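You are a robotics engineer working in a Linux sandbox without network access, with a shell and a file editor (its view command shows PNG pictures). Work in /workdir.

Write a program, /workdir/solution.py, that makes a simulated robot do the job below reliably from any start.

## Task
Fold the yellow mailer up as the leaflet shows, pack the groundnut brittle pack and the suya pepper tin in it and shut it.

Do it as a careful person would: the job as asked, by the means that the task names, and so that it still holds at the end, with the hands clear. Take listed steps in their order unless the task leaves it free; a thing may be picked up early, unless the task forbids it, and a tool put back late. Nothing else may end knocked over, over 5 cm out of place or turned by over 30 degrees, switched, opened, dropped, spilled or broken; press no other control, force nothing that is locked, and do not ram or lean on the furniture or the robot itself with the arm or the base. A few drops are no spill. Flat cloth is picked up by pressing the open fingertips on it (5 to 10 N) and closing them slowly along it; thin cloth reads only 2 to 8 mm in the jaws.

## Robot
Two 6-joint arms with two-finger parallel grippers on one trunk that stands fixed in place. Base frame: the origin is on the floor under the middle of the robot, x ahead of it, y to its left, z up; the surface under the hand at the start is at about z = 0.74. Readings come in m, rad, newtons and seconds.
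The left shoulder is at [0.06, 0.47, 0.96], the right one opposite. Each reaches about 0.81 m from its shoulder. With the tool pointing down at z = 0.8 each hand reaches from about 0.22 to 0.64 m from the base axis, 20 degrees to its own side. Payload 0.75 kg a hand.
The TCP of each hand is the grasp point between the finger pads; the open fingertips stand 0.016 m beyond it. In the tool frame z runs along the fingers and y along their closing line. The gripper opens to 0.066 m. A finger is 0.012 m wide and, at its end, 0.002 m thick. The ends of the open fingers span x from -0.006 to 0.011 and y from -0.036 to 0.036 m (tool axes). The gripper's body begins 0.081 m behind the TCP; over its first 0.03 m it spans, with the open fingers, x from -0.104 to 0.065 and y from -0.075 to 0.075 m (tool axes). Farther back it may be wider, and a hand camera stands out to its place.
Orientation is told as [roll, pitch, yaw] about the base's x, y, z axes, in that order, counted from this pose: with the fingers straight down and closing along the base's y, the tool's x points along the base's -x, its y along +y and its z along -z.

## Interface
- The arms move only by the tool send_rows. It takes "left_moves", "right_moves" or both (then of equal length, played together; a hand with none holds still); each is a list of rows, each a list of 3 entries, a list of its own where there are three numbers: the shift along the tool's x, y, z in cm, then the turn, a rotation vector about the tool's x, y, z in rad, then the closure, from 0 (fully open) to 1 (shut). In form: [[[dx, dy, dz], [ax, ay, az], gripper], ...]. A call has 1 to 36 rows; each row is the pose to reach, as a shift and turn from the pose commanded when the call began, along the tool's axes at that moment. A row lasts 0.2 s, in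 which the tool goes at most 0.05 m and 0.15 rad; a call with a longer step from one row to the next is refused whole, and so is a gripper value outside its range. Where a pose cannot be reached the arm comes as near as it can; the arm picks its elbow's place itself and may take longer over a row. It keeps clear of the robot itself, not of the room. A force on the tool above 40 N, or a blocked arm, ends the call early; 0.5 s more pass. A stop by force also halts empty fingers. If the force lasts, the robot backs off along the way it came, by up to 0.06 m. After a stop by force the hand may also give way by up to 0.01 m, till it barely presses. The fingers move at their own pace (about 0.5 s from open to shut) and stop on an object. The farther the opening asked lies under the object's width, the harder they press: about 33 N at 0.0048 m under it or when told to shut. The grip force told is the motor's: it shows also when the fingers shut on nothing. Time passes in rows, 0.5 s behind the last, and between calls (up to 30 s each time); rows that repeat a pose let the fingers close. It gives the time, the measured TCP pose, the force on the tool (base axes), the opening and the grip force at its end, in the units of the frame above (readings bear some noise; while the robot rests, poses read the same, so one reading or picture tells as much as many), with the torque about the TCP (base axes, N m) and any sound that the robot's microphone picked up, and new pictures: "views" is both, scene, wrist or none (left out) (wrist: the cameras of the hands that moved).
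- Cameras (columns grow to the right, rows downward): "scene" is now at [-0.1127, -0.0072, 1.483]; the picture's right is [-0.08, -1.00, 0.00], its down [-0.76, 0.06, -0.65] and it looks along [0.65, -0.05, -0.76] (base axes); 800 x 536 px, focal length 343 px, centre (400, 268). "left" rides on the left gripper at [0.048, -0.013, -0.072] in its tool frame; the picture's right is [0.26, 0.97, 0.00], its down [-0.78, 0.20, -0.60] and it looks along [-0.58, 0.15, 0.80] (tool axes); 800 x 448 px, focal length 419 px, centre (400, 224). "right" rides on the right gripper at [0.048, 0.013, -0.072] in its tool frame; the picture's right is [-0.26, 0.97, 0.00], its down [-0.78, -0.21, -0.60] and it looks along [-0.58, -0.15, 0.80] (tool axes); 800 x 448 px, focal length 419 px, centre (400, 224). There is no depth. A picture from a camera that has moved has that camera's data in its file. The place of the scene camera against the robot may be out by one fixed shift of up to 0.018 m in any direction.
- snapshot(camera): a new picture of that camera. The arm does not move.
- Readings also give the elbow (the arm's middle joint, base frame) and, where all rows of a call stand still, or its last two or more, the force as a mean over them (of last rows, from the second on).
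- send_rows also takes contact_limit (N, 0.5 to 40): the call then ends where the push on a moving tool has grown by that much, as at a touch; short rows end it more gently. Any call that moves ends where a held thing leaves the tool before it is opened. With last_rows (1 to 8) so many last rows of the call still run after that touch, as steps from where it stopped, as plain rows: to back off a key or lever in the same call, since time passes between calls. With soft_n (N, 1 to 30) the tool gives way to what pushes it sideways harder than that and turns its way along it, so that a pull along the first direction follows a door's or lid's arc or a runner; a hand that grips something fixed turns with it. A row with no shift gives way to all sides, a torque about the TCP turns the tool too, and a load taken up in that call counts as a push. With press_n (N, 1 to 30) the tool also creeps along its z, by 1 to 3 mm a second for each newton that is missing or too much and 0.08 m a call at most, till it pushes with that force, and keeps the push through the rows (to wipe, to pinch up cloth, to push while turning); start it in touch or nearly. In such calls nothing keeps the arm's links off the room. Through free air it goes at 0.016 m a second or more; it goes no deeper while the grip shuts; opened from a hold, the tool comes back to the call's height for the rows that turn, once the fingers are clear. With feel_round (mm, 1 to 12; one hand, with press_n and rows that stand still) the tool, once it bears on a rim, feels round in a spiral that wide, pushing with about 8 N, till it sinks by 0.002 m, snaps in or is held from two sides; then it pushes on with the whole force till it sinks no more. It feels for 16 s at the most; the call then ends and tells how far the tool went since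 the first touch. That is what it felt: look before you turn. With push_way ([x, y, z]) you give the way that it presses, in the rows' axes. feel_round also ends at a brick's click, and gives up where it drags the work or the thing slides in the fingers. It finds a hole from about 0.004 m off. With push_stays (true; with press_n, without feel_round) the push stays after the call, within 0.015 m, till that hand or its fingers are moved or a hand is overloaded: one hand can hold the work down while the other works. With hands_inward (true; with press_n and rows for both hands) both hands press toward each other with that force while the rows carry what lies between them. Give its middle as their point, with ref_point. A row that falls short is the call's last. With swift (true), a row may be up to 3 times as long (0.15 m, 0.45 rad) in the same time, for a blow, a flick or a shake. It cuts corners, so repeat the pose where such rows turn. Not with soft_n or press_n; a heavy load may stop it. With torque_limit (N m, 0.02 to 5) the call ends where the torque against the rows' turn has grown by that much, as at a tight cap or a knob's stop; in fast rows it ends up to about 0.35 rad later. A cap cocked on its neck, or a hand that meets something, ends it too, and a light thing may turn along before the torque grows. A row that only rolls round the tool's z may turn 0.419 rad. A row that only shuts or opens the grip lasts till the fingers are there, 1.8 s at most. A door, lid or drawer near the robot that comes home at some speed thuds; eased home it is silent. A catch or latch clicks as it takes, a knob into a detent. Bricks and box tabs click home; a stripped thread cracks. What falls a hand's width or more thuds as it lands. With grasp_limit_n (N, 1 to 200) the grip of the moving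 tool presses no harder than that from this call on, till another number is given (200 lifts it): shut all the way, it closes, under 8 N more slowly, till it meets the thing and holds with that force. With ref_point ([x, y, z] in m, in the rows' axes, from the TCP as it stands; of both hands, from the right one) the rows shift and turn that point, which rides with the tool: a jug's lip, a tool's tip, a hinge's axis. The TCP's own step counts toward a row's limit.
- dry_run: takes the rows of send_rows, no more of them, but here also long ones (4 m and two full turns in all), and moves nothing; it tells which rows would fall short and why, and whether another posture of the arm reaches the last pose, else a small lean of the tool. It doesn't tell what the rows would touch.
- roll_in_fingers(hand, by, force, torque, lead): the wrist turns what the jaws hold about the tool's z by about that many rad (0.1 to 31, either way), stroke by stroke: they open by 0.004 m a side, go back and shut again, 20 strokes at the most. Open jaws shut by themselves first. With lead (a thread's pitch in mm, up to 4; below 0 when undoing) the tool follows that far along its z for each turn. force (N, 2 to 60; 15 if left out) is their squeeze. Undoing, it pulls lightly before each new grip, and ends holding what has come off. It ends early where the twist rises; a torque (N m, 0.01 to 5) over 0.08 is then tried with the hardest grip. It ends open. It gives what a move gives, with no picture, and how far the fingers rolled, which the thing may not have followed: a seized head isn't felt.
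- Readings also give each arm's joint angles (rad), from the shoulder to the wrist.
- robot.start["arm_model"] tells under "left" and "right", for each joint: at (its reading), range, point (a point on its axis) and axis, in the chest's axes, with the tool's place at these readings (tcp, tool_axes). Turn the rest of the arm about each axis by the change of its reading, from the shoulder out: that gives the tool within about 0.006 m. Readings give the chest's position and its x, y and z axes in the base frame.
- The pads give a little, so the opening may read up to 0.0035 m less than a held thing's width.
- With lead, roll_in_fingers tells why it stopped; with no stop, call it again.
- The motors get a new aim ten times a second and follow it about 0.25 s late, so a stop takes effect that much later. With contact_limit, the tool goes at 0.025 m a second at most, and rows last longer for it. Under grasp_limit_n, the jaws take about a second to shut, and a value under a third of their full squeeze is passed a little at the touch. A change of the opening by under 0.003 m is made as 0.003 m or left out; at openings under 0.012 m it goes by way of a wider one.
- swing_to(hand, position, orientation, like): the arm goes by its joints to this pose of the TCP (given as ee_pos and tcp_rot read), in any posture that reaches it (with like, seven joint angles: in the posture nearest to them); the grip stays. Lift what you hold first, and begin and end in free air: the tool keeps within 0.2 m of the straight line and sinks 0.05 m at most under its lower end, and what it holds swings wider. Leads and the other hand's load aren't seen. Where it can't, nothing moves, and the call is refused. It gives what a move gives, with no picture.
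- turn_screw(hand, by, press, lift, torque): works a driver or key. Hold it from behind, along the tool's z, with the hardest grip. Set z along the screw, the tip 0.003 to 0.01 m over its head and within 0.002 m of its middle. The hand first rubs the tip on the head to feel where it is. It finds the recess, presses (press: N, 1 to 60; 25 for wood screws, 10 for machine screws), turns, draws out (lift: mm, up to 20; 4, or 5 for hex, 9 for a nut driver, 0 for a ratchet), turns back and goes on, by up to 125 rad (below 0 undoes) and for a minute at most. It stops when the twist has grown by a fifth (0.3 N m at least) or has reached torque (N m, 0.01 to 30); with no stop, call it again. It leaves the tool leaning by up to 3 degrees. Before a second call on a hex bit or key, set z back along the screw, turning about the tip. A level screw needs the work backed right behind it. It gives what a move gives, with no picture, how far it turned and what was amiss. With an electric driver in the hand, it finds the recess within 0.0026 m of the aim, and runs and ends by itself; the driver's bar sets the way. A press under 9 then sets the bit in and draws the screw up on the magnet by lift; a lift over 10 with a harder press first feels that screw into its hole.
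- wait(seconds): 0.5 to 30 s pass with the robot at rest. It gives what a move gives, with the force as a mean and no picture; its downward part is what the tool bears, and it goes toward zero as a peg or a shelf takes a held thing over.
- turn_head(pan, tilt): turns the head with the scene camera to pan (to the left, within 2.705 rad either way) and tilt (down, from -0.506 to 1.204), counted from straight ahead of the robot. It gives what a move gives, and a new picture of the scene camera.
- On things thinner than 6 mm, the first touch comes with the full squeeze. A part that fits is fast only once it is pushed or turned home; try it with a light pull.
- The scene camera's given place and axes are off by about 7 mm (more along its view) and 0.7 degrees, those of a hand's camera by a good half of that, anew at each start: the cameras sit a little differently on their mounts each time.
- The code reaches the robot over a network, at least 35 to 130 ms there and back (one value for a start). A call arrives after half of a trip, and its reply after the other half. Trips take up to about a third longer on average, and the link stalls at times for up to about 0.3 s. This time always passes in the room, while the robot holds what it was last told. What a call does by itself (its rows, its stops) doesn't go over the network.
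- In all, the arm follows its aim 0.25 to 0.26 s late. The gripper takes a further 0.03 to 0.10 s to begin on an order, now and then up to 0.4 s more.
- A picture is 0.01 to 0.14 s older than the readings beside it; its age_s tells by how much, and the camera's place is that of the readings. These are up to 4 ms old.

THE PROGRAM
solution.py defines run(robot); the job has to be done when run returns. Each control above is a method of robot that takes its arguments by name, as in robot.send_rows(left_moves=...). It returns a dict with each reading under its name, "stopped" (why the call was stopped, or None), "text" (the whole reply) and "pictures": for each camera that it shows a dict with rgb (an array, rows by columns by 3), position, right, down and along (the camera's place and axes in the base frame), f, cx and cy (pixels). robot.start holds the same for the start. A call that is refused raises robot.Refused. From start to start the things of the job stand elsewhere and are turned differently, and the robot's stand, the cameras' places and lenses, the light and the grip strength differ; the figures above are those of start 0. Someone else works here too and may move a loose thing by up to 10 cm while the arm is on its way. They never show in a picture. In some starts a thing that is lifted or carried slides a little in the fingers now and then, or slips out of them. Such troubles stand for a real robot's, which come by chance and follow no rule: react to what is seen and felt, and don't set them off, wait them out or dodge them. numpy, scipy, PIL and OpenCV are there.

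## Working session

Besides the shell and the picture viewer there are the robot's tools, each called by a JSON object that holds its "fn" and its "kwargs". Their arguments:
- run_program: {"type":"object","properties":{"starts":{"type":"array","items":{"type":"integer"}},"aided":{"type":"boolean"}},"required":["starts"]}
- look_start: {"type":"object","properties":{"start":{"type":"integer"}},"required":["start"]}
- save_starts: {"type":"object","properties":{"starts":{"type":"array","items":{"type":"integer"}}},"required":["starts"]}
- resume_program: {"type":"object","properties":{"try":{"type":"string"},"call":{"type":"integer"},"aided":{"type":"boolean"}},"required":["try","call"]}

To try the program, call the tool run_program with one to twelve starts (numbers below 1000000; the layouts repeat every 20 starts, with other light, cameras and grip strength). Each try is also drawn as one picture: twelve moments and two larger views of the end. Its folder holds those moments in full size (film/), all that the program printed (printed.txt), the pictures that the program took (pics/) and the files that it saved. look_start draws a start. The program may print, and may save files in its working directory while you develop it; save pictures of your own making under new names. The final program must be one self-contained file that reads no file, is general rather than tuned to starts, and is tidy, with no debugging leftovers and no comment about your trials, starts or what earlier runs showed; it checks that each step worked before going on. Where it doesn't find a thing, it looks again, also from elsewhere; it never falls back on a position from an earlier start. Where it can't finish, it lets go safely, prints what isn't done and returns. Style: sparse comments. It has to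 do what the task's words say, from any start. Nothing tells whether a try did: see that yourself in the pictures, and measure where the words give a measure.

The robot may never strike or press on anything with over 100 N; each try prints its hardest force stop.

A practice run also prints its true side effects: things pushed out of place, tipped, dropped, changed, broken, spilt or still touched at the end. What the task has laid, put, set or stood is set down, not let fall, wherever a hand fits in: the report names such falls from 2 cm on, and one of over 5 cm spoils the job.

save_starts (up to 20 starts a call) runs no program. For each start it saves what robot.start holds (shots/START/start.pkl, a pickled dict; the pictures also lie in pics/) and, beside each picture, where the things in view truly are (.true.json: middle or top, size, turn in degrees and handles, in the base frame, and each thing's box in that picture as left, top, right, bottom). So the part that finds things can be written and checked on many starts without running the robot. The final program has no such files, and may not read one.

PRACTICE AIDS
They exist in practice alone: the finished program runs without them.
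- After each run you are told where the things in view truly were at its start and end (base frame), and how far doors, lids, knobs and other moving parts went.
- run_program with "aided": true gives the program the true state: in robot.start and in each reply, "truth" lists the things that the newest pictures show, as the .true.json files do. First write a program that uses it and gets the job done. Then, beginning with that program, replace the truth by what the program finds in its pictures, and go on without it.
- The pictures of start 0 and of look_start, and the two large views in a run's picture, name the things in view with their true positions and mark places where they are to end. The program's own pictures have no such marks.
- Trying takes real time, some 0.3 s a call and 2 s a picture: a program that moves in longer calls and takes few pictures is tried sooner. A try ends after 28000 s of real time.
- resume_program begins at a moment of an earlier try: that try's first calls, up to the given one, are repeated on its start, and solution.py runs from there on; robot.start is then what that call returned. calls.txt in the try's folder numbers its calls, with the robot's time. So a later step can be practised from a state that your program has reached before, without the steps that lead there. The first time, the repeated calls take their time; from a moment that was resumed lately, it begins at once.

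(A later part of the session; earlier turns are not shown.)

```bash
cd /workdir && cat src/c_task.py src/f_run.py src/dbg.py mk.py
```

```text
# ---------------------------------------------------------------- finding things and keeping track of them

SURVEY = ((-20, 200, 860, -60, 0, 0), (60, 170, 840, -110, 20, 10), (-30, 150, 830, -20, 20, -10), (110, 150, 850, -150, 15, 15),
          (0, 130, 820, -80, 40, 0), (-50, 140, 850, 15, 5, 0), (20, 120, 810, -125, 30, -10))


class Watcher(Rig):
    """Knows where the mailer lies and how far each crease is folded."""

    def __init__(self, robot):
        super().__init__(robot)
        self.head = np.zeros(6)
        self.box = self.goal = None
        self.cameras = "scene"
        self.angles = dict.fromkeys(NAMES[1:], 0.0)

    def frame(self, arm):
        """Makers of points, directions and tool orientations in the mailer's axes, with x toward the arm's own side."""
        def way(*v):
            return self.box.R @ (np.hstack(v) * [-arm.side, 1, 1])

        def at(*p):
            return self.box.origin + way(*p)

        def hand(outward, lidward, camera):
            z = -way(tan(outward), tan(lidward), 1)
            return axes(z, np.cross(z, way(cos(camera), sin(camera), 0)))

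        return at, way, hand

    def rest(self, *arms, views="none"):
        for arm in arms or self.arms:
            arm.finger = 0
        self.move({arm: [To(*arm.rest_pose, arm.grip * arm.holds, 0 * Z)] for arm in arms or self.arms}, step=45, swivel=8.5, views=views)

    def withdraw(self):
        """Lets go of the card and takes both hands away, from wherever they are."""
        for arm in sorted(self.arms, key=lambda a: -a.aim[0][2]):
            if not arm.holds:
                with suppress(Stopped):
                    self.go(arm, To(load=0 * Z), To(grip=min(arm.grip, 0.6)), step=15, rest=3)
            p, R = arm.aim
            back = p - R[:, 2] * np.clip(930 - p[2], 0, 50)
            with suppress(Stopped):
                self.go(arm, To(back, load=0 * Z), To(vec(*back[:2], max(back[2], 890))), step=15,
                        **({} if arm.holds else {"grasp_limit_n": 200}))
            arm.finger = 0
            self.swing(arm, *arm.rest_pose)

    def scene(self):
        """The scene camera's view: the picture of the last move if that is still unused, or a new one."""
        picture = self.pictures.pop("scene", None) or self.robot.snapshot(camera="scene")["pictures"]["scene"]
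        view = View(picture)
        view.R, view.t = shifted((view.R, view.t), self.head)
        return view

    def hand_view(self, arm):
        picture = self.pictures.pop(arm.name, None) or self.robot.snapshot(camera=arm.name)["pictures"][arm.name]
        return View(picture, arm.camera(arm.joints), 3)

    def look(self, unsure=None, *guesses):
        """Finds the mailer anew, and the unsure creases' angles between their bounds. Gives how far it has moved."""
        views = [self.scene()] + [self.hand_view(arm) for arm in self.arms if arm.name in self.pictures]
        before, found = self.box, find_mailer(views, self.box, (self.angles, *guesses), unsure or {})
        LOG.looked(self, found, views, unsure or {})  #DBG
        if not found:
            raise Stopped("the mailer is not to be made out")
        self.box, self.angles = found
        return np.linalg.norm(self.box.points(BASE) - before.points(BASE), axis=1).max()

    def confirm(self):
        """Looks once more just before a touch, as the mailer may have been moved meanwhile."""
        if self.look() > 15:
            raise Stopped("the mailer has been moved")

    def look_again(self, unsure, *guesses):
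        """Looks with the hands at rest, and if that fails, with their cameras too."""
        for pose in (None, SURVEY[0], SURVEY[3]):
            with suppress(Stopped):
                if pose:
                    self.move({arm: [To(*self.viewpoint(arm, self.box, pose, 130))] for arm in self.arms}, step=40, views="both")
                return self.look(unsure, *guesses)
        raise Failed("the mailer is not to be made out")

    def until(self, done, unsure, step, *args, tries=4):
        """Does a step that works on the unsure creases, and does it over till the pictures show that it has worked."""
        for _ in range(tries):
            if done():
                return
            before = dict(self.angles)
            try:
                step(*args)
                self.rest(views=self.cameras)
            except Stopped as reason:
                LOG("STOPPED", reason)  #DBG
                self.withdraw()
                self.rest(views=self.cameras)
            if unsure is not None:
                self.look_again(unsure, *[before] * bool(unsure))
        if not done():
            raise Failed("it did not work in %d tries" % tries)

    def viewpoint(self, arm, place, pose, higher=0):
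        x, y, z, yaw, inward, forward = pose
        middle = place.at(0, 40, 0)
        return (vec(0.5 * (middle[0] + 350) + x, 0.5 * middle[1] + arm.side * y, z + higher),
                turn(X, -arm.side * inward) @ turn(Y, -forward) @ turn(Z, arm.side * yaw) @ DOWN)

    def find_blank(self):
        for pan, tilt in ((0.0, 0.95), (0.3, 0.85), (-0.3, 0.85)):
            self.take(self.robot.turn_head(pan=pan, tilt=tilt))
            overview = self.scene()
            score, place = search_blank(overview)
            LOG("blank", score, place.values)  #DBG
            if score > 0.6:
                return overview, place
        raise Failed("no flat blank is to be seen")

    def survey(self):
        """Finds the blank, and by it how the arms and the cameras truly stand."""
        for arm in self.arms:
            self.swing(arm, *arm.rest_pose)
        overview, place = self.find_blank()
        for _ in range(3):
            taken = {arm: [] for arm in self.arms}
            for pose in SURVEY:
                self.move({arm: [To(*self.viewpoint(arm, place, pose))] for arm in self.arms}, step=35, swivel=8, rest=1, views="wrist")
                for arm in self.arms:
                    taken[arm].append((arm.joints, self.pictures.pop(arm.name)))
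            self.rest()
            before, (overview, place) = place, self.find_blank()
            if np.abs(place.values - before.values).max() < 7:
                self.box = calibrate_arms(taken, place)
                reported = overview.R, overview.t
                fit_blank(overview, self.box, (16, 12, 8, 5, 3, 2))
                self.head = difference((overview.R, overview.t), reported)
                LOG.surveyed(self)  #DBG
                return
        raise Failed("the blank does not lie still")


def run(robot):
    robot = LOG.prepare(robot)  #DBG
    job = Packer(robot)
    job = LOG.begin(job)  #DBG
    steps = [("find the blank", job.survey),
             ("make room", job.make_room),
             ("lay the blank straight", job.place_blank),
             ("raise the front wall", job.front_wall),
             ("fold the ears in", job.ears),
             ("raise the back wall and roll one side in", job.back_and_side),
             ("roll the other side in", job.other_side),
             ("pack the goods", job.pack),
             ("fold the lid's wings and flap and shut it", job.shut)]
    for number, (name, step) in enumerate(steps):
        if LOG.skip(job, number): continue  #DBG
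        try:
            step()
        except (Failed, Stopped, robot.Refused) as reason:
            LOG("FAILED", name, reason)  #DBG
            job.give_up()
            print("Could not %s: %s. Not done: %s." % (name, reason, "; ".join(name for name, _ in steps[number:])))
            return
    LOG.skip(job, 9)  #DBG
    print("The mailer is folded, packed and shut.")
import pickle, base64
SHORT={'front wall':'F','back wall':'B','lid':'lid','tuck flap':'tuck','left front ear':'lfe','right front ear':'rfe','left back ear':'lbe','right back ear':'rbe','left outer wall':'lo','left wall top':'lt','left inner wall':'li','right outer wall':'ro','right wall top':'rt','right inner wall':'ri','left lid wing':'lw','right lid wing':'rw'}
class Log:
    def __init__(s): s.seen={}; s.f=None; s.place=None; s.n=0; s.tag=''; s.T={}; s.last=''; s.warn=set(); s.A=None; s.H={}; s.gap={}; s.lim=8
    def __call__(s,*a):
        if s.f is None: s.f=open('log.txt','w')
        print(*a,file=s.f); s.f.flush()
    def truth(s,r):
        for t in r.get('truth',[]) or []: s.T[t['name']]=t
        T=s.T; o=''
        if 'yellow mailer' in T:
            m=T['yellow mailer']; o+='M(%d %d %d)y%d t%d '%(*[round(v*1000) for v in m['centre']],m['yaw'],m['tilt'])
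        for k,v in SHORT.items():
            if 'yellow mailer '+k in T:
                a=round(T['yellow mailer '+k]['now'])
                if abs(a-s.seen.get(v,0))>=1: o+='%s=%d '%(v,a); s.seen[v]=a
        h=o.split('t',1)[0]
        if h==s.last: o=o.split(' ',4)[-1]
        s.last=h; return '# '+o if o else ''
    def angles(s): return s.A if s.A is not None else {k[14:]:v['now'] for k,v in s.T.items() if 'now' in v}
    def clear(s,arm,p,R,grip):
        H={k:s.place.local(v@R.T+p) for k,v in hand_points(arm.side,grip).items()}; s.H[arm.name]=H
        for k,v in gaps(H,s.angles()).items(): s.gap[arm.name[0]+':'+k]=min(v,s.gap.get(arm.name[0]+':'+k,99))
        if len(s.H)==2:
            from scipy.spatial import cKDTree
            a,b=[np.vstack(list(h.values()))[::3] for h in s.H.values()]; s.gap['hands']=min(s.gap.get('hands',99),cKDTree(a).query(b,distance_upper_bound=60)[0].min()-15)
    def reach(s,arm,q,p,R,grip=1.):
        s.grip=grip
        e=np.linalg.norm(arm.chain(q)[0]-p)
        if e>1 or (q<arm.limits[:,0]+.03).any() or (q>arm.limits[:,1]-.05).any() or q[2]<0.3: s.warn.add('REACH %s %.0f %s'%(arm.name,e,np.round(q,1)))
        P=GB@R.T+p
        d=np.hypot(np.maximum(P[:,0]-172,0),np.maximum(P[:,2]-833,0)).min()
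        if d<14: s.warn.add('DECK %s %.0f'%(arm.name,d))
        if s.place is not None and CLEAR: s.clear(arm,p,R,s.grip)
        if P[:,2].min()<746: s.warn.add('TABLE %s %.0f'%(arm.name,P[:,2].min()-740))
    def note(s,rig,arms):
        s.reply=r=rig.reply; f=lambda v:' '.join('%.0f'%x for x in v)
        fr=sys._getframe(2)
        while fr.f_code.co_name in('go','both','move'): fr=fr.f_back
        t='%d %s:%d '%(getattr(rig.robot,'n',0),fr.f_code.co_name,fr.f_lineno-fr.f_code.co_firstlineno)
        s.place=rig.box; B=s.place.R if s.place else np.eye(3); c=s.place.origin if s.place else 0
        for a in arms:
            if fr.f_code.co_name in('rest','survey'): continue
            p=a.pose()[0]; t+='|%s p(%s) e(%s) F(%s) w%.0f '%(a.name[0].upper(),f((p-c)@B),f((p-a.aim[0])@B),f(vec(*r[a.name+'_wrist_force'])@B),a.width)
        if r.get('stopped'): t+='STOP '+str(r['stopped'])[:200]
        ex=[l for l in r['text'].split('\n') if not l.startswith(('left_','right_','clock','chest','head','left joints','right joints','stop'))]
        t+=' '.join('%s=%.0f'%(k,v) for k,v in s.gap.items() if v<(2 if 'fing' in k else s.lim)); s.gap={}
        if s.warn: t+=' '+' '.join({w[:4]:w for w in sorted(s.warn,reverse=True)}.values()); s.warn=set()
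        s(t,' '.join(ex)[:200],s.truth(r))
    def snap(s,job):
        if SNAP: s('snap',s.truth(job.robot.snapshot(camera='scene')))
    def surveyed(s,job):
        s.err=job.box.values-s.true_place().values if s.T else 0*Z
        s('surveyed',job.box.values,'err',s.err,'head',job.head*[1,1,1,57,57,57],[np.degrees(a.offset) for a in job.arms])
    def looked(s,job,found,views,unsure):
        t='  look%d %s'%(len(views),s.fit); s.fit=''
        if s.T: a=s.angles(); pickle.dump((job.box.values,job.angles,unsure,[(v.R,v.t,v.zoom,v.f,v.centre,cv2.imencode('.png',v.rgb)[1]) for v in views],s.true_place().values+s.err,a),open('look_%03d.pkl'%job.robot.n,'wb'))
        if not found: return s(t+'NOTHING')
        P,A=found; t+='(%.0f %.0f %.0f) '%tuple(P.values)
        if s.T:
            d=P.values-s.true_place().values-s.err; t+='d(%.1f %.1f %.1f) '%(*(np.r_[d[:2],0]@P.R)[:2],(d[2]+180)%360-180)
        s(t+' '.join('%s=%.0f'%(SHORT[k],A[k])+('/%.0f'%a[k] if s.T else '') for k in unsure))
    def found(s,good,share,place=None):
        t='  %s %s %s share %.2f '%(sys._getframe(1).f_code.co_name,good.name[-4:],(place or good.place).values.round(),share); m=s.T.get(good.name[4:])
        if m:
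            d=(place or good.place).values-[m['centre'][0]*1000,m['centre'][1]*1000,m['yaw']]-s.err; t+='d(%.1f %.1f %.0f) z%.0f tilt%d'%(d[0],d[1],0 if good.round else (d[2]+90)%180-90,m['centre'][2]*1000-749,m['tilt'])
        s(t)
    def prepare(s,robot):
        if BLOB: Rig.__init__=lambda job,robot: job.__dict__.update(robot=robot,reply=robot.start)
        return robot
    def begin(s,job):
        robot=job.robot; s.err=0*Z
        if BLOB:
            n,st,s.T,s.err=pickle.loads(base64.b64decode(BLOB)); job.__dict__.update(st); job.robot=Counted(robot,n); job.pictures={}; job.goal=job.goal or Place(*BLANK_PLACE); job.__dict__.setdefault('rolled',set()); job.__dict__.setdefault('cameras','scene')
        else: job.robot=Counted(robot); s.truth(robot.start)
        return job
    def mark(s,job,name):
        st={k:v for k,v in job.__dict__.items() if k not in('robot','reply','pictures')}
        if isinstance(job.robot,Counted): pickle.dump((job.robot.n,st,s.T,s.err),open('state_%s.pkl'%name,'wb')); s('== checkpoint',name,'call',job.robot.n,'t',job.reply['clock'],'clicks',job.clicks)
    def side(s,arm,tag):
        if s.T:
            a=s.angles(); o,t,i=[a[arm.name+k] for k in(' outer wall',' wall top',' inner wall')]
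            s('    tab',tag,'w%.1f g%.0f'%(arm.width,s.reply[arm.name+'_gripper_force']),o,t,i,'X %.2f z %.2f'%(98.2+65.1*cos(o)+6.8*cos(o+t)+63.9*cos(o+t+i),1.5+65.1*sin(o)+6.8*sin(o+t)+63.9*sin(o+t+i)-1.7))
    def skip(s,job,number):
        if EXP:
            if not number: experiment(job)
            return True
        if FIRST<number<=LAST+1: s.mark(job,number)
        return not FIRST<=number<=LAST
    def true_place(s):
        m=s.T['yellow mailer']; return Place(m['centre'][0]*1000,m['centre'][1]*1000,m['yaw'])
LOG=Log()
GB=np.array([(x,y,z) for xs,ys,zs in (((-24,24),(-75,75),(-81,-112)),((41,63),(-25,25),(-69,-91)),((-104,-60),(-25,25),(-105,-160))) for x in xs for y in ys for z in zs],float)
np.set_printoptions(precision=2,suppress=True,linewidth=200)


class Counted:
    def __init__(s,robot,n=0): s._r=robot; s.n=n; s.start=robot.start; s.Refused=robot.Refused
    def __getattr__(s,k):
        f=getattr(s._r,k)
        def g(**kw):
            r=f(**kw); s.n+=1
            if k in('snapshot','turn_head'):
                for t in r.get('truth',[]) or []: LOG.T[t['name']]=t
            return r
        return g
import sys,types
def _reg():
    m=types.ModuleType('sol'); sys.modules['sol']=m
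    for k,v in list(globals().items()):
        if isinstance(v,type) and k in ('Arm','Place','Good'): v.__module__='sol'; setattr(m,k,v)



def _box(x,y,z,st=9):
    g=[np.linspace(a,b,max(2,int(abs(b-a)/st)+1)) for a,b in (x,y,z)]
    P=np.stack(np.meshgrid(*g),-1).reshape(-1,3)
    return P[sum((P[:,i]==g[i][0])|(P[:,i]==g[i][-1]) for i in range(3))>0]
_HP={}
def hand_points(side,grip):
    k=(side,round(grip,1))
    if k not in _HP:
        F=[]
        for z in np.arange(6,-81,-6.):
            f=min(1,(16-z)/65); P=_box((-2-22*f,8+18*f),(6*f,2.2+26*f),(z,z),6)+[0,33*(1-k[1]),0]; F+=[P,P*[1,-1,1]]
        _HP[k]={'fing':np.vstack(F),'rail':_box((-24,24),(-75,75),(-112,-81)),'cam':_box((24,63),(-14*side-11,-14*side+11),(-91,-69)),
                'hous':np.r_[_box((-104,-60),(-25,25),(-160,-105)),_box((-60,-24),(-15,15),(-150,-115))],'wrist':_box((-28,28),(-30,30),(-215,-112),14)}
    return _HP[k]
_SD={}
def gaps(H,angles):
    if not _SD:
        for n,pn in PANELS.items():
            m=np.zeros((700,700),np.uint8); cv2.fillPoly(m,[np.int32(np.round(np.array(pn[3])+[350,250]))],1); _SD[n]=cv2.distanceTransform(1-m,cv2.DIST_L2,5)
    out={}
    for n,(R,t) in fold(angles).items():
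        for k,P in H.items():
            Q=(P-t)@R; ij=np.clip(np.int32(Q[:,:2]+[350.5,250.5]),0,699)
            d=np.hypot(_SD[n][ij[:,1],ij[:,0]],np.maximum(abs(Q[:,2]-1.5)-1.5,0)).min()
            if k!='fing' or d<2 and LOG.A is not None: out[k+'/'+SHORT.get(n,n)]=d
    return out
# mk.py exp MARK runprefix file.py | mk.py final | mk.py [first last [runprefix]]  -> solution.py   (env SNAP=0 leaves the extra snapshots out)
import sys,glob,base64,os,re
F=['a_core','b_vision','b2_fit','b3_goods','c_task','d_fold','e_pack','f_run']
S={f:open(f'/workdir/src/{f}.py').read().strip('\n')+'\n\n\n' for f in F+['dbg']}
def build(first=0,last=8,blob='',snap=1,clear=0,exp=''):
    return S['a_core']+S['dbg']+''.join(S[f] for f in F[1:])+exp+'\nEXP=%d\n'%bool(exp)+'_reg()\nFIRST,LAST,SNAP,CLEAR=%d,%d,%d,%d\nBLOB=%r\n'%(first,last,snap,clear,blob)
if __name__=='__main__':
    a=sys.argv[1:]
    if a==['final']: out=''.join(l for l in ''.join(S[f] for f in F).splitlines(True) if '#DBG' not in l).rstrip('\n')+'\n'
    elif a[0]=='exp':
        R=sorted(glob.glob('runs/'+a[2]+'*'))[-1]; print(R,[l for l in open(R+'/log.txt') if l.startswith('== checkpoint %s '%a[1])])
        out=build(0,0,base64.b64encode(open(f'{R}/state_{a[1]}.pkl','rb').read()).decode(),exp=open(a[3]).read())
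    else:
        first,last=(int(a[0]),int(a[1])) if a else (0,8); blob=''
        if first:
            R=sorted(glob.glob('runs/'+a[2]+'*'))[-1]; blob=base64.b64encode(open(f'{R}/state_{first}.pkl','rb').read()).decode()
            print(R,[l for l in open(R+'/log.txt') if l.startswith('== checkpoint %d '%first)])
        out=build(first,last,blob,int(os.environ.get('SNAP',1)))
    open('solution.py','w').write(out); compile(out,'s','exec'); print(out.count('\n'),'lines')
```

```bash
cd /workdir && cat src/e_pack.py
```

```text
# ---------------------------------------------------------------- packing and shutting

LID_HINGE = vec(0, 60, 66.4)
PARKING = vec(400, 455)
PACKING_LEAN = (-12, 0)


def lid_axes(angle):
    """For a panel that is bent so far from upright toward the front: the way it lies from its crease, and its inward normal."""
    return vec(0, -sin(angle), cos(angle)), vec(0, -cos(angle), -sin(angle))


def on_tuck(lid, tuck, radius, behind=0.0):
    along, inward = lid_axes(lid + tuck)
    return LID_HINGE + 114.5 * lid_axes(lid)[0] + radius * along - behind * inward


def grasp_point(spot, R):
    """Where the fingertips are when they hold a good that stands at the spot."""
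    return spot + max(11, 7 + OPEN_WIDTH / 2 * abs(R[2, 1])) * Z + 5 * R[:, 2]


class Packer(Folder):
    """The handling of the goods, and the lid."""

    def __init__(self, robot):
        super().__init__(robot)
        self.goods = [Good("the suya pepper tin", [(27 * cos(a), 27 * sin(a)) for a in range(0, 360, 15)], 12, 29),
                      Good("the groundnut brittle pack", [(42.5, 22.5), (-42.5, 22.5), (-42.5, -22.5), (42.5, -22.5)], 6, 34)]

    def views_of_table(self):
        """The scene camera's view, and then, as long as more are asked for, the hand cameras' from here and there."""
        yield self.scene()
        for x, y, heading in ((400, 380, 135), (430, 250, 135), (380, 200, 80), (430, 330, 200)):
            self.move({arm: [To(vec(x, arm.side * y, 990), arm.oriented(heading, -10, 0))] for arm in self.arms}, step=40, views="both")
            yield from [self.scene()] + [self.hand_view(arm) for arm in self.arms]

    def locate(self, good):
        """Looks for the good where it was last, and else all over the table."""
        for view in self.views_of_table():
            for rough in filter(None, (good.place, good.find(view))):
                place, share = good.fit(view, rough)
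                LOG.found(good, share, place)  #DBG
                if share > 0.3:
                    good.place = place
                    return place
        raise Failed(good.name + " is not to be seen")

    def choose_grasp(self, good, leans):
        """The heading and the leans that let the arm reach the good most easily."""
        arm = good.arm
        out = good.place.origin - arm.points[1]
        azimuth = arm.side * np.degrees(np.arctan2(out[1], out[0]))
        headings = np.arange(0, 360, 20) if good.round else (arm.side * good.place.values[2] + vec(0, 180) + 45) % 360 - 45

        def cost(grasp):
            heading, along, across = grasp
            reach = arm.reach(good.place.origin, arm.oriented(*grasp))
            twisted = not max(azimuth + 25, -40) < heading < min(azimuth + 335, 310)
            return max(reach, 525) + 0.7 * abs(along) + 1.5 * abs(across) + 0.01 * abs(heading - 60) + 1000 * twisted

        return min(((heading, *lean) for heading in headings for lean in leans), key=cost)

    def take_up(self, good, leans):
        arm = good.arm
        heading, *lean = self.choose_grasp(good, leans)
        R = arm.oriented(heading, *lean)
        inside = np.abs(self.box.local(good.place.origin)[:2] / [100, 60]).max() < 1
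        aside = (0 if inside else 30) * unit(R[:, 0] * [1, 1, 0])
        self.go(arm, To(good.place.at(0, 0, 120) + aside - 40 * R[:, 2] * [1, 1, 0], R, 0.0), step=40, swivel=8)
        self.go(arm, To(good.place.at(0, 0, 11) + aside - 55 * R[:, 2]), rest=1, views="wrist")
        place, share = good.fit(self.hand_view(arm), good.place, 15)
        LOG.found(good, share, place)  #DBG
        if share < 0.25 or np.linalg.norm(place.origin - good.place.origin) > 25:
            raise Stopped(good.name + " has been moved")
        good.grasp = heading + arm.side * (place.values[2] - good.place.values[2]), *lean
        R = arm.oriented(*good.grasp)
        p = grasp_point(place.at(0, 0, CARD * inside), R)
        self.go(arm, To(p - 36 * R[:, 2], R), To(p), step=14, rest=1)
        self.go(arm, To(grip=1.0), step=50, rest=6, grasp_limit_n=good.squeeze)
        if abs(arm.width + 2.5 - good.width) > 5:
            self.go(arm, To(grip=0.0), rest=4)
            raise Stopped(good.name + " is not rightly in the fingers")

    def set_down(self, good, spot, heading, height):
        """Carries the good at this height to the spot, turning it on the way, and lets go once it stands there."""
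        arm, (start, R) = good.arm, good.arm.aim
        over = vec(*start[:2], max(start[2], TABLE + height))
        end = grasp_point(spot, arm.oriented(heading, *good.grasp[1:]))
        path = [To(over + f * (vec(*end[:2], TABLE + height) - over), arm.oriented(good.grasp[0] + f * (heading - good.grasp[0]), *good.grasp[1:]))
                for f in np.linspace(0, 1, 4)]
        self.go(arm, To(start + 12 * Z), *path, To(end + 10 * Z), step=22, swivel=7)
        if not arm.holds:
            raise Stopped(good.name + " has slipped")
        self.go(arm, To(end), To(load=-2 * Z), step=4, rest=1)
        good.place = Place(*spot[:2], arm.side * heading)
        self.go(arm, To(grip=max(0.0, 1 - (good.width + 10) / OPEN_WIDTH), load=0 * Z), step=12, rest=4)
        self.go(arm, To(end - 105 * arm.aim[1][:, 2]))

    def park(self, good):
        if not good.arm.holds:
            self.take_up(good, [(along, across) for along in (0, -12, 12, -24, 24, -33, 33) for across in (0, -8, 8, -15, 15)])
        self.set_down(good, vec(*PARKING * [1, good.arm.side], TABLE), np.clip(good.grasp[0], 70, 280), 22)

    def is_parked(self, good):
        if good.arm.holds:
            return False
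        x, y, _ = self.locate(good).values
        return 330 < x < 480 and 410 < good.arm.side * y < 500

    def handle(self, good, done, step):
        self.until(lambda: done(good), None, step, good, tries=6)
        self.go(good.arm, To(), grasp_limit_n=200)

    def make_room(self):
        """The folding needs the whole middle of the table, so each hand sets the good on its side out of the way."""
        for good, arm in zip(sorted(self.goods, key=lambda g: -self.locate(g).values[1]), self.arms):
            good.arm = arm
        for good in self.goods:
            self.handle(good, self.is_parked, self.park)

    def stow(self, good):
        arm = good.arm
        if arm.holds and good.grasp[1:] != PACKING_LEAN:
            return self.park(good)
        if not arm.holds:
            if np.linalg.norm((good.place.origin - arm.points[1])[:2]) > 580:
                return self.park(good)
            self.take_up(good, [PACKING_LEAN])
        self.set_down(good, self.frame(arm)[0](good.bay, 4, CARD), arm.side * (self.box.values[2] + 90), 92)

    def is_stowed(self, good):
        if good.arm.holds:
            return False
        x, y, _ = (self.box.local(self.locate(good).points(good.corners)) * [-good.arm.side, 1, 1]).T
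        return -8 < x.min() and x.max() < 84 and -52 < y.min() and y.max() < 64

    def pack(self):
        self.place_tray()
        for good in self.goods:
            self.handle(good, self.is_stowed, self.stow)

    def fold_wings(self):
        """Each hand turns one wing in, and both then bring the lid down till the wings are between the side walls."""
        lid = self.angles["lid"]

        def pose(arm, share, lid, away=0, grip=None, press=0):
            at, way, _ = self.frame(arm)
            wing = self.angles[arm.name + " lid wing"] * (1 - share) + 92 * share
            along, inward = lid_axes(lid)
            out = X * cos(wing) + inward * sin(wing)
            lean = 12 - max(0, lid) / 7
            back = along * cos(lean) + out * sin(lean)
            return To(at(LID_HINGE + 86.9 * X + 34 * out + 76 * along + away * back),
                      axes(-way(back), np.cross(-way(back), way(out))), grip, -press * way(along))

        def both(*rows, **options):
            self.move({arm: [pose(arm, *row) for row in rows] for arm in self.arms}, **options)

        both((0, lid, 42, 0.45), step=35, swivel=8, views="scene")
        self.confirm()
        both((0, lid, 0), step=18)
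        self.pinch_card(*self.arms)
        both(*[(share, lid + share * max(0, -lid), 0, 1.0, 2) for share in np.linspace(0, 1, 7)[1:]], step=10, swivel=5, rest=1)
        both(*[(1, angle, 0, 1.0, 4) for angle in np.linspace(max(lid, 0), 60, 7)[1:]], step=10, swivel=4, rest=1)
        self.wait(15)
        both((0.98, 58, 0, 1.0, 0), (0.96, 56, 0, 0.75, 0), step=10, rest=2)
        self.angles.update({"lid": 35, "left lid wing": 86, "right lid wing": 86})
        self.move({arm: [To(arm.aim[0] + self.frame(arm)[1](shift)) for shift in ((0, -12, 14), (35, -12, 60))] for arm in self.arms})

    def back_up(self, arm, spot):
        """The way in to a spot behind the mailer, for the shut fingertips to stand against it there."""
        _, way, hand = self.frame(arm)
        R = hand(52, 35, -70)
        return [To(spot + way(190, 34, 70), R, 1.0, 0 * Z), To(spot + way(0, 19, 0) - 70 * R[:, 2]), To(spot + way(0, 14, 0))]

    def at_flap_end(self, arm, lid, tuck, away=0, grip=None):
        at, way, _ = self.frame(arm)
        return To(at(on_tuck(lid, tuck, np.interp(lid, (50, 65), (38, 47))) + (64 + away) * X), axes(way(-X), np.cross(way(-X), way(lid_axes(lid + tuck)[0]))), grip)

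    def fold_tuck(self, arm, other):
        """One hand pinches the tuck flap at its end and bends it square, while the other stands against the lid's foot."""
        at, way, _ = self.frame(arm)
        lid, start = self.angles["lid"], self.angles["tuck flap"]
        along, inward = lid_axes(lid)
        pinch = partial(self.at_flap_end, arm, lid)
        foot = at(LID_HINGE + 15 * X + 12 * along - 5.5 * inward)
        way_in = self.back_up(other, foot)
        self.move({arm: [pinch(start, 110, 0.45), pinch(start, 45)], other: way_in[:2]}, step=30, swivel=8, views="both")
        self.confirm()
        self.move({arm: [pinch(start, 30)], other: way_in[2:]}, step=20)
        self.move({arm: [pinch(start)], other: [To(foot)]}, step=10)
        self.pinch_card(arm)
        for course, share in ((np.linspace(start, 96, 7)[1:], 1), ((70, 45), 0)):
            self.move({arm: [pinch(tuck) for tuck in course], other: [To(load=share * tuck / 45 * way(inward)) for tuck in course]},
                      step=10, swivel=5, rest=2)
        self.angles["tuck flap"] = 42
        self.move({arm: [pinch(45, 0, 0.6), pinch(45, 45), pinch(45, 110)], other: way_in[::-1]}, step=20)

    def tuck_in(self, arm, other):
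        """One open hand spans lid and flap, and guides the flap in behind the front wall while the other backs the mailer."""
        at, way, hand = self.frame(arm)
        lid, sprung = self.angles["lid"], self.angles["tuck flap"]
        arm.choose_finger(hand(22, 0, 0), -way(Y))

        def span(lid, tuck, radius, gap, opening=OPEN_WIDTH, down=1):
            p = on_tuck(lid, tuck, radius, 1.5)
            rear_gap = lambda a: (LID_HINGE - p - opening * vec(0, cos(a), -sin(a))) @ lid_axes(lid)[1] - 1.5
            lean = min(np.arange(-32, 14.0), key=lambda a: abs(rear_gap(a) - gap))
            push = 2.3 * max(0, tuck - sprung + 3) / radius * lid_axes(lid + tuck)[1]
            return at(p - 22 * X), hand(22, lean, 0), 1 - opening / OPEN_WIDTH, way(push - down * Z)

        def lead(*rows, **options):
            course = [span(*row) for row in rows]
            self.move({arm: [To(*row) for row in course],
                       other: [To(load=-0.6 * max(0, row[3] @ way(Y)) * way(Y)) for row in course]}, step=7, swivel=4, **options)

        way_in = self.back_up(other, at(-22, 66, 52))
        p, R, *_ = span(lid, sprung, 44, 20)
        self.move({arm: [To(p + way(130, 0, 35), R, 0.0), To(p + 25 * Z)], other: way_in[:2]}, step=30, swivel=8, views="both")
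        self.confirm()
        self.move({arm: [To(p + 10 * Z)], other: way_in[2:]}, step=20)
        self.go(other, To(at(-22, 66, 52)), step=8, rest=1)
        lead((max(40, lid), sprung + 2, 44, 12), (52, sprung + 8, 44, 8), (53, max(75, sprung + 15), 44, 5), (53, 95, 42, 3, 60),
             (52, 120, 40, 2, 50), rest=2)
        LOG.snap(self)  #DBG
        lead((60, 116, 39, 0, 50, 3), (70, 112, 38, 0, 50, 6), rest=2)
        LOG.snap(self)  #DBG
        _, behind, above = (arm.pose()[0] - arm.aim[0]) @ self.box.R
        if behind < -9 or above > 9:
            raise Stopped("the flap has not gone in")
        self.go(other, To(load=0 * Z), *way_in[::-1], step=20)
        arm.finger *= -1
        radius = np.linalg.norm((self.box.local(arm.pose()[0]) - LID_HINGE)[1:])
        on_lid = lambda a: at(LID_HINGE + radius * lid_axes(a)[0] - 1.5 * lid_axes(a)[1] - 22 * X)
        self.go(arm, To(on_lid(73), hand(22, -8, 0), 0.0, -6 * Z), To(on_lid(82), hand(22, 2, 0)), To(on_lid(91), hand(22, 8, 0), load=-8 * Z),
                step=6, rest=1)
        LOG.snap(self)  #DBG
        self.hold_shut(arm)

    def hold_shut(self, arm):
        """Keeps the lid pressed down till its creases have settled."""
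        self.go(arm, To(load=-14 * Z), step=6, rest=2)
        self.angles.update({"lid": 91, "tuck flap": 89, "left lid wing": 89, "right lid wing": 89})
        self.wait(25)
        LOG.snap(self)  #DBG
        self.go(arm, To(load=0 * Z), To(arm.aim[0] + 70 * Z), step=12)

    def press_lid(self, arm):
        at, _, hand = self.frame(arm)
        on_lid = lambda a, above=1.5: at(LID_HINGE + 88 * lid_axes(a)[0] - above * lid_axes(a)[1])
        lid = self.angles["lid"]
        self.go(arm, To(on_lid(lid) + 70 * Z, hand(20, 0, 0), 1.0), To(on_lid(lid, 25)), step=30, swivel=8, views="both")
        self.confirm()
        self.go(arm, *[To(on_lid(a), load=-8 * Z) for a in np.linspace(lid, 91, 3)], step=6, rest=1)
        self.hold_shut(arm)

    def lift_lid(self, arm):
        """Takes a lid that has come down with its flap outside by that flap, and lifts it half open."""
        at, way, _ = self.frame(arm)
        lid, tuck = self.angles["lid"], self.angles["tuck flap"]
        self.go(arm, *[self.at_flap_end(arm, lid, tuck, away, 0.68) for away in (110, 70, 35)], step=30, swivel=8)
        self.go(arm, self.at_flap_end(arm, lid, tuck), step=10)
        self.pinch_card(arm)
        self.go(arm, *[self.at_flap_end(arm, a, tuck) for a in np.linspace(lid, 34, 5)[1:]], step=8, swivel=4, rest=2)
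        LOG.snap(self)  #DBG
        self.angles["lid"] = 38
        self.go(arm, *[self.at_flap_end(arm, 36, tuck, away, 0.6) for away in (0, 45, 110)], step=20)

    def carry(self, goal):
        """Both hands clamp the mailer by its side walls and slide it toward the goal."""
        start, change = self.box, goal.values - self.box.values

        def clamp(out, squeeze=0):
            poses = {arm: self.frame(arm) for arm in self.arms}
            return {arm: To(at(101 + out, -8, 36 + 0.8 * max(0, out - 20)), hand(48, 0, 0), 1.0, -squeeze * way(X))
                    for arm, (at, way, hand) in poses.items()}

        def both(*rows, **options):
            self.move({arm: [row[arm] for row in rows] for arm in self.arms}, **options)

        both(clamp(110), clamp(22), step=35, swivel=8, views="both")
        self.confirm()
        rows = [clamp(0), clamp(0, 3)]
        for share in np.linspace(0, 1, 5)[1:]:
            self.box = Place(*(start.values + share * change))
            rows.append(clamp(0, 3))
        both(*rows, step=9, rest=2)
        both(clamp(0), clamp(22), clamp(110), step=20)

    def next_for_lid(self):
        lid, tuck = self.angles["lid"], self.angles["tuck flap"]
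        wings = min(self.angles[arm.name + " lid wing"] for arm in self.arms)
        if lid > 62 and tuck > 75:
            self.press_lid(self.right)
        elif not self.lies_at(Place(*TRAY_PLACE), 2):
            self.carry(Place(*TRAY_PLACE))
        elif lid > 54:
            self.lift_lid(self.right)
        elif lid < 26 or wings < 62:
            self.fold_wings()
        elif tuck < 25:
            self.fold_tuck(self.right, self.left)
        else:
            LOG.mark(self, "in")  #DBG
            self.tuck_in(self.right, self.left)

    def shut(self):
        """The head sees the half shut lid edge-on, so from here on the hands rest beside the mailer and look too."""
        self.cameras = "both"
        for arm in self.arms:
            at, _, hand = self.frame(arm)
            arm.rest_pose = at(240, -15, 225), hand(25, 14, 0)
        unsure = {"lid": (-25, 94), "tuck flap": (-5, 115), "left lid wing": (-5, 92), "right lid wing": (-5, 92)}
        self.until(lambda: self.angles["lid"] > 86 and self.angles["tuck flap"] > 75, unsure, self.next_for_lid, tries=14)

    def give_up(self):
        with suppress(Stopped, self.robot.Refused):
            self.withdraw()
            for good in self.goods:
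                if good.arm and good.arm.holds:
                    self.park(good)
            self.rest()
```

```bash
cd /workdir && cat lg sm.py; for s in 101 103 105 107; do echo "== $s"; ./lg 067_start$s 200 | sed -n '/checkpoint flap/,$p' | head -24; done
```

```text
#!/bin/bash
R=$(ls -d /workdir/runs/* | tail -1); [ -n "$1" ] && R=$(ls -d /workdir/runs/$1* | tail -1)
grep -v '^left [0-9]\|^right [0-9]' $R/log.txt | cut -c1-${2:-230}; grep -i -A12 traceback $R/printed.txt
# sm.py prefix : one line per stage (calls, sequence of steps, stops), for each run with this prefix
import sys,glob,re
KEY={'slide:':'slide','take_up:6':'take','pry_front_ear':'pry','raise_front_wall:18':'spat','crease_front_wall:11':'over','clamp_front_wall:4':'clamp','raise_back_wall:13':'grab','raise_side:1':'rs','roll_side:5':'roll','shift_tray':'shift','fold_wings':'wings','fold_tuck':'tuck','tuck_in':'in'}
for R in sorted(glob.glob('/workdir/runs/%s*'%sys.argv[1])):
    o=R.split('/')[-1]+' '; seq=[]; last=None
    for l in open(R+'/log.txt'):
        m=re.match(r'\d+ (\w+):(\d+)',l)
        if m:
            f=m.group(1)
            if f!=last and f in('slide','take_up','pry_front_ear','crease_front_wall','clamp_front_wall','raise_back_wall','raise_side','roll_side','shift_tray','fold_wings','fold_tuck','tuck_in','raise_front_wall','seat_tabs','pry_side','carry','lift_lid','press_lid'):
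                seq.append({'take_up':'T','slide':'S','pry_front_ear':'pry','crease_front_wall':'over','clamp_front_wall':'ears','raise_back_wall':'back','raise_side':'rs','raise_front_wall':'spat','roll_side':'roll','seat_tabs':'seat','shift_tray':'shift','fold_wings':'wings','fold_tuck':'tuck','tuck_in':'in','pry_side':'ps'}.get(f,f))
            if f not in('nod','pinch_card','hold_shut'): last=f
        if l.startswith('STOPPED'): seq.append('[!%s]'%l[8:38].strip())
        if l.startswith('FAILED'): seq.append('FAILED')
        m=re.match(r'== checkpoint (\d+) call (\d+)',l)
        if m: seq.append('|%s@%s'%m.groups())
        if 'NOTHING' in l: seq.append('<none>')
        m=re.search(r'look\d .*r(-?\d+) q([\d.]+) o\S+ \(.*?\) d\((\S+) (\S+) (\S+)\)(.*)',l)
        if m:
            if max(abs(float(m.group(3))),abs(float(m.group(4))))>5 or float(m.group(2))<.6: seq.append('<q%s d%s,%s>'%m.group(2,3,4))
    print(o+' '.join(seq))
== 101
== checkpoint flap_left call 151 t 408.4 clicks 0
152 catch_edge:5 |L p(-238 1 8) e(1 1 0) F(1 1 3) w66   
153 catch_edge:6 |L p(-237 2 1) e(-5 2 1) F(-11 -4 15) w66   
154 pry_side:8 |L p(-223 -3 40) e(3 -3 -2) F(-4 0 -5) w66   # M(347 -3 741)y-90 t0 lo=8 lt=10 li=10 
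snap 
156 pry_side:10 |L p(-250 -3 41) e(2 -3 1) F(4 5 -3) w66   # M(347 -3 741)y-91 t0 lo=0 lt=0 li=0 
  look2 r0 q0.91 o0.93 (353 -1 -91) d(-0.7 1.4 0.1) li=-3/-0 lo=-2/0
157 catch_edge:5 |L p(-239 -2 9) e(1 -2 1) F(-3 -3 2) w66   
158 catch_edge:6 |L p(-237 -0 1) e(-5 -0 1) F(-10 -4 14) w66   # M(347 -3 742)y-91 t0 
159 pry_side:8 |L p(-217 -4 40) e(9 -4 -2) F(0 -0 -5) w66   # M(347 -4 741)y-90 t0 rbe=90 lt=1 li=1 
snap 
161 pry_side:10 |L p(-251 -0 40) e(1 -0 -0) F(4 5 -3) w66   
  look2 r0 q0.92 o0.93 (353 -2 -91) d(-1.1 1.2 -0.8) li=-1/1 lo=-2/0
162 catch_edge:5 |L p(-236 -0 8) e(3 -0 0) F(-3 -4 2) w66   
163 catch_edge:6 |L p(-231 0 0) e(1 0 0) F(-8 -3 7) w66   
164 pry_side:8 |L p(-223 -1 42) e(3 -1 0) F(-2 2 -6) w66   # M(347 -4 742)y-90 t0 lo=12 lt=8 li=7 
snap 
166 pry_side:10 |L p(-252 -2 40) e(0 -2 0) F(4 5 -3) w66   # lo=0 lt=0 li=0 
  look2 r0 q0.92 o0.93 (353 -2 -90) d(-0.9 0.9 -0.5) li=-3/-0 lo=-2/0
167 catch_edge:5 |L p(-241 -1 7) e(-2 -1 -1) F(-3 -4 2) w66   # M(347 -4 741)y-90 t0 
168 catch_edge:6 |L p(-239 0 1) e(-7 0 1) F(-15 -8 16) w66   # M(347 -4 742)y-90 t0 
169 pry_side:8 |L p(-218 -3 43) e(8 -3 1) F(0 -0 -4) w66   # M(346 -4 741)y-90 t0 li=1 
snap 
171 pry_side:10 |L p(-252 0 39) e(0 0 -1) F(4 6 -4) w66   
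== 103
== checkpoint flap_left call 155 t 412.6 clicks 0
156 catch_edge:5 |L p(-240 -0 11) e(-0 -0 3) F(1 2 2) w66   
157 catch_edge:6 |L p(-233 -1 -0) e(-1 -1 -0) F(-10 -6 6) w66   
158 pry_side:8 |L p(-225 -1 40) e(1 -1 -2) F(-4 -0 -5) w66   # M(354 5 741)y-92 t0 lo=8 lt=10 li=10 
snap 
160 pry_side:10 |L p(-252 -0 40) e(-0 -0 0) F(4 6 -4) w66   # M(354 5 742)y-92 t0 lo=0 lt=0 li=0 
  look2 r0 q0.91 o0.92 (360 -3 -92) d(1.5 2.6 0.2) li=-2/0 lo=-1/0
161 catch_edge:5 |L p(-241 -1 8) e(-2 -1 0) F(-3 -5 3) w66   
162 catch_edge:6 |L p(-233 -1 -0) e(-1 -1 -0) F(-9 -6 6) w66   # M(354 5 741)y-92 t0 
163 pry_side:8 |L p(-225 -2 42) e(1 -2 -0) F(-4 -1 -4) w66   # M(353 5 741)y-92 t0 lo=9 lt=11 li=10 
snap 
165 pry_side:10 |L p(-253 2 40) e(-1 2 0) F(4 6 -4) w66   # M(354 5 742)y-92 t0 lo=0 lt=0 li=0 
  look2 r0 q0.89 o0.92 (360 -3 -92) d(1.9 2.8 0.2) li=0/0 lo=-2/0
166 catch_edge:5 |L p(-242 1 8) e(-2 1 0) F(-4 -4 2) w66   
167 catch_edge:6 |L p(-237 1 -1) e(-4 1 -1) F(-10 -4 11) w66   
168 pry_side:8 |L p(-226 -2 39) e(0 -2 -3) F(-4 -1 -5) w66   # M(353 4 741)y-92 t0 lo=8 lt=9 li=9 
snap 
170 pry_side:10 |L p(-252 -1 39) e(0 -1 -1) F(3 6 -3) w66   # M(353 4 742)y-92 t0 lo=0 lt=0 li=0 
  look2 r0 q0.89 o0.92 (359 -4 -92) d(1.4 3.2 0.5) li=-1/-0 lo=-1/0
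171 catch_edge:5 |L p(-239 -1 6) e(0 -1 -2) F(-4 -4 2) w66   
172 catch_edge:6 |L p(-234 -0 -1) e(-1 -0 -1) F(-8 -4 7) w66   
173 pry_side:8 |L p(-225 -1 42) e(1 -1 0) F(-4 -1 -4) w66   # M(353 4 741)y-91 t0 lo=9 lt=10 li=9 
snap 
175 pry_side:10 |L p(-252 -1 41) e(0 -1 1) F(5 7 -4) w66   # M(353 4 742)y-91 t0 lo=0 lt=0 li=0 
== 105
== checkpoint flap_left call 144 t 391.8 clicks 0
145 catch_edge:5 |L p(-239 -4 8) e(1 -4 -0) F(1 2 3) w66   
146 catch_edge:6 |L p(-237 -3 -0) e(-4 -3 -0) F(-13 -10 13) w66   
147 pry_side:8 |L p(-223 -2 44) e(3 -2 2) F(-3 0 -5) w66   # M(362 -7 741)y-92 t0 lo=10 lt=9 li=9 
snap 
149 pry_side:10 |L p(-252 0 40) e(0 0 0) F(4 7 -5) w66   # M(362 -6 741)y-92 t0 lo=0 lt=0 li=0 
  look2 r0 q0.85 o0.93 (359 -3 -92) d(0.5 2.4 0.3) li=-6/-0 lo=-1/0
150 catch_edge:5 |L p(-236 -0 11) e(3 -0 3) F(-4 -3 2) w66   
151 catch_edge:6 |L p(-234 1 0) e(-1 1 0) F(-8 -1 6) w66   
152 pry_side:8 |L p(-224 -0 40) e(2 -0 -2) F(-3 -2 -5) w66   # M(362 -7 741)y-91 t0 lo=8 lt=10 li=10 
snap 
154 pry_side:10 |L p(-250 2 40) e(2 2 -0) F(4 6 -4) w66   # lo=0 lt=0 li=0 
  look2 r0 q0.89 o0.93 (359 -3 -92) d(-0.4 2.3 -0.5) li=-4/0 lo=-2/0
155 catch_edge:5 |L p(-238 2 6) e(1 2 -2) F(-3 -5 3) w66   
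156 catch_edge:6 |L p(-231 -0 -0) e(1 -0 -0) F(-7 -1 6) w66   
157 pry_side:8 |L p(-224 0 43) e(2 0 1) F(-2 1 -5) w66   # lo=12 lt=8 li=7 
snap 
159 pry_side:10 |L p(-250 2 41) e(2 2 1) F(5 6 -4) w66   # lo=0 lt=0 li=0 
  look2 r0 q0.90 o0.93 (359 -3 -92) d(-0.1 2.3 -0.3) li=-4/-0 lo=-3/0
160 catch_edge:5 |L p(-236 -0 6) e(3 -0 -2) F(-3 -4 2) w66   
161 catch_edge:6 |L p(-231 0 0) e(1 0 0) F(-8 -5 6) w66   
162 pry_side:8 |L p(-224 -0 42) e(2 -0 0) F(-4 -1 -4) w66   # M(361 -7 741)y-91 t0 lo=8 lt=10 li=10 
snap 
164 pry_side:10 |L p(-252 1 42) e(0 1 2) F(4 6 -3) w66   # lo=0 lt=0 li=0 
== 107
== checkpoint flap_right call 139 t 385.4 clicks 0
140 catch_edge:5 |R p(241 -1 7) e(2 -1 -1) F(-1 2 3) w66   
141 catch_edge:6 |R p(240 -1 0) e(8 -1 0) F(15 -8 14) w66   
142 pry_side:8 |R p(223 -3 42) e(-3 -3 -0) F(4 -2 -5) w66   # ro=9 rt=10 ri=9 
snap 
144 pry_side:10 |R p(252 0 41) e(0 0 1) F(-5 5 -4) w66   # ro=0 rt=0 ri=0 
  look2 r0 q0.93 o0.90 (364 2 -89) d(0.3 1.9 -0.4) ri=-4/-0 ro=-3/0
145 catch_edge:5 |R p(240 -0 9) e(1 -0 1) F(2 -5 2) w66   
146 catch_edge:6 |R p(240 -0 0) e(8 -0 0) F(14 -7 14) w66   
147 pry_side:8 |R p(220 -4 42) e(-6 -4 0) F(1 -1 -4) w66   # M(360 3 741)y-89 t0 
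snap 
149 pry_side:10 |R p(252 1 40) e(0 1 0) F(-4 7 -2) w66   
  look2 r0 q0.92 o0.90 (364 2 -89) d(0.7 1.4 -0.7) ri=-3/-0 ro=-3/0
150 catch_edge:5 |R p(239 -0 8) e(-0 -0 0) F(4 -4 2) w66   
151 catch_edge:6 |R p(239 -1 0) e(6 -1 0) F(13 -8 14) w66   
152 pry_side:8 |R p(218 -2 43) e(-8 -2 1) F(0 -1 -5) w66   # M(359 3 741)y-90 t0 
snap 
154 pry_side:10 |R p(252 1 40) e(-0 1 -0) F(-4 5 -4) w66   
  look2 r0 q0.92 o0.90 (364 3 -89) d(0.4 2.1 0.0) ri=-2/-0 ro=-3/0
155 catch_edge:5 |R p(240 -2 8) e(0 -2 0) F(3 -5 2) w66   
156 catch_edge:6 |R p(238 -0 1) e(6 -0 1) F(13 -8 14) w66   
157 pry_side:8 |R p(218 -3 42) e(-8 -3 0) F(2 -0 -6) w66   # lbe=91 
snap 
159 pry_side:10 |R p(252 1 40) e(0 1 0) F(-5 6 -3) w66   # lid=-14 
```

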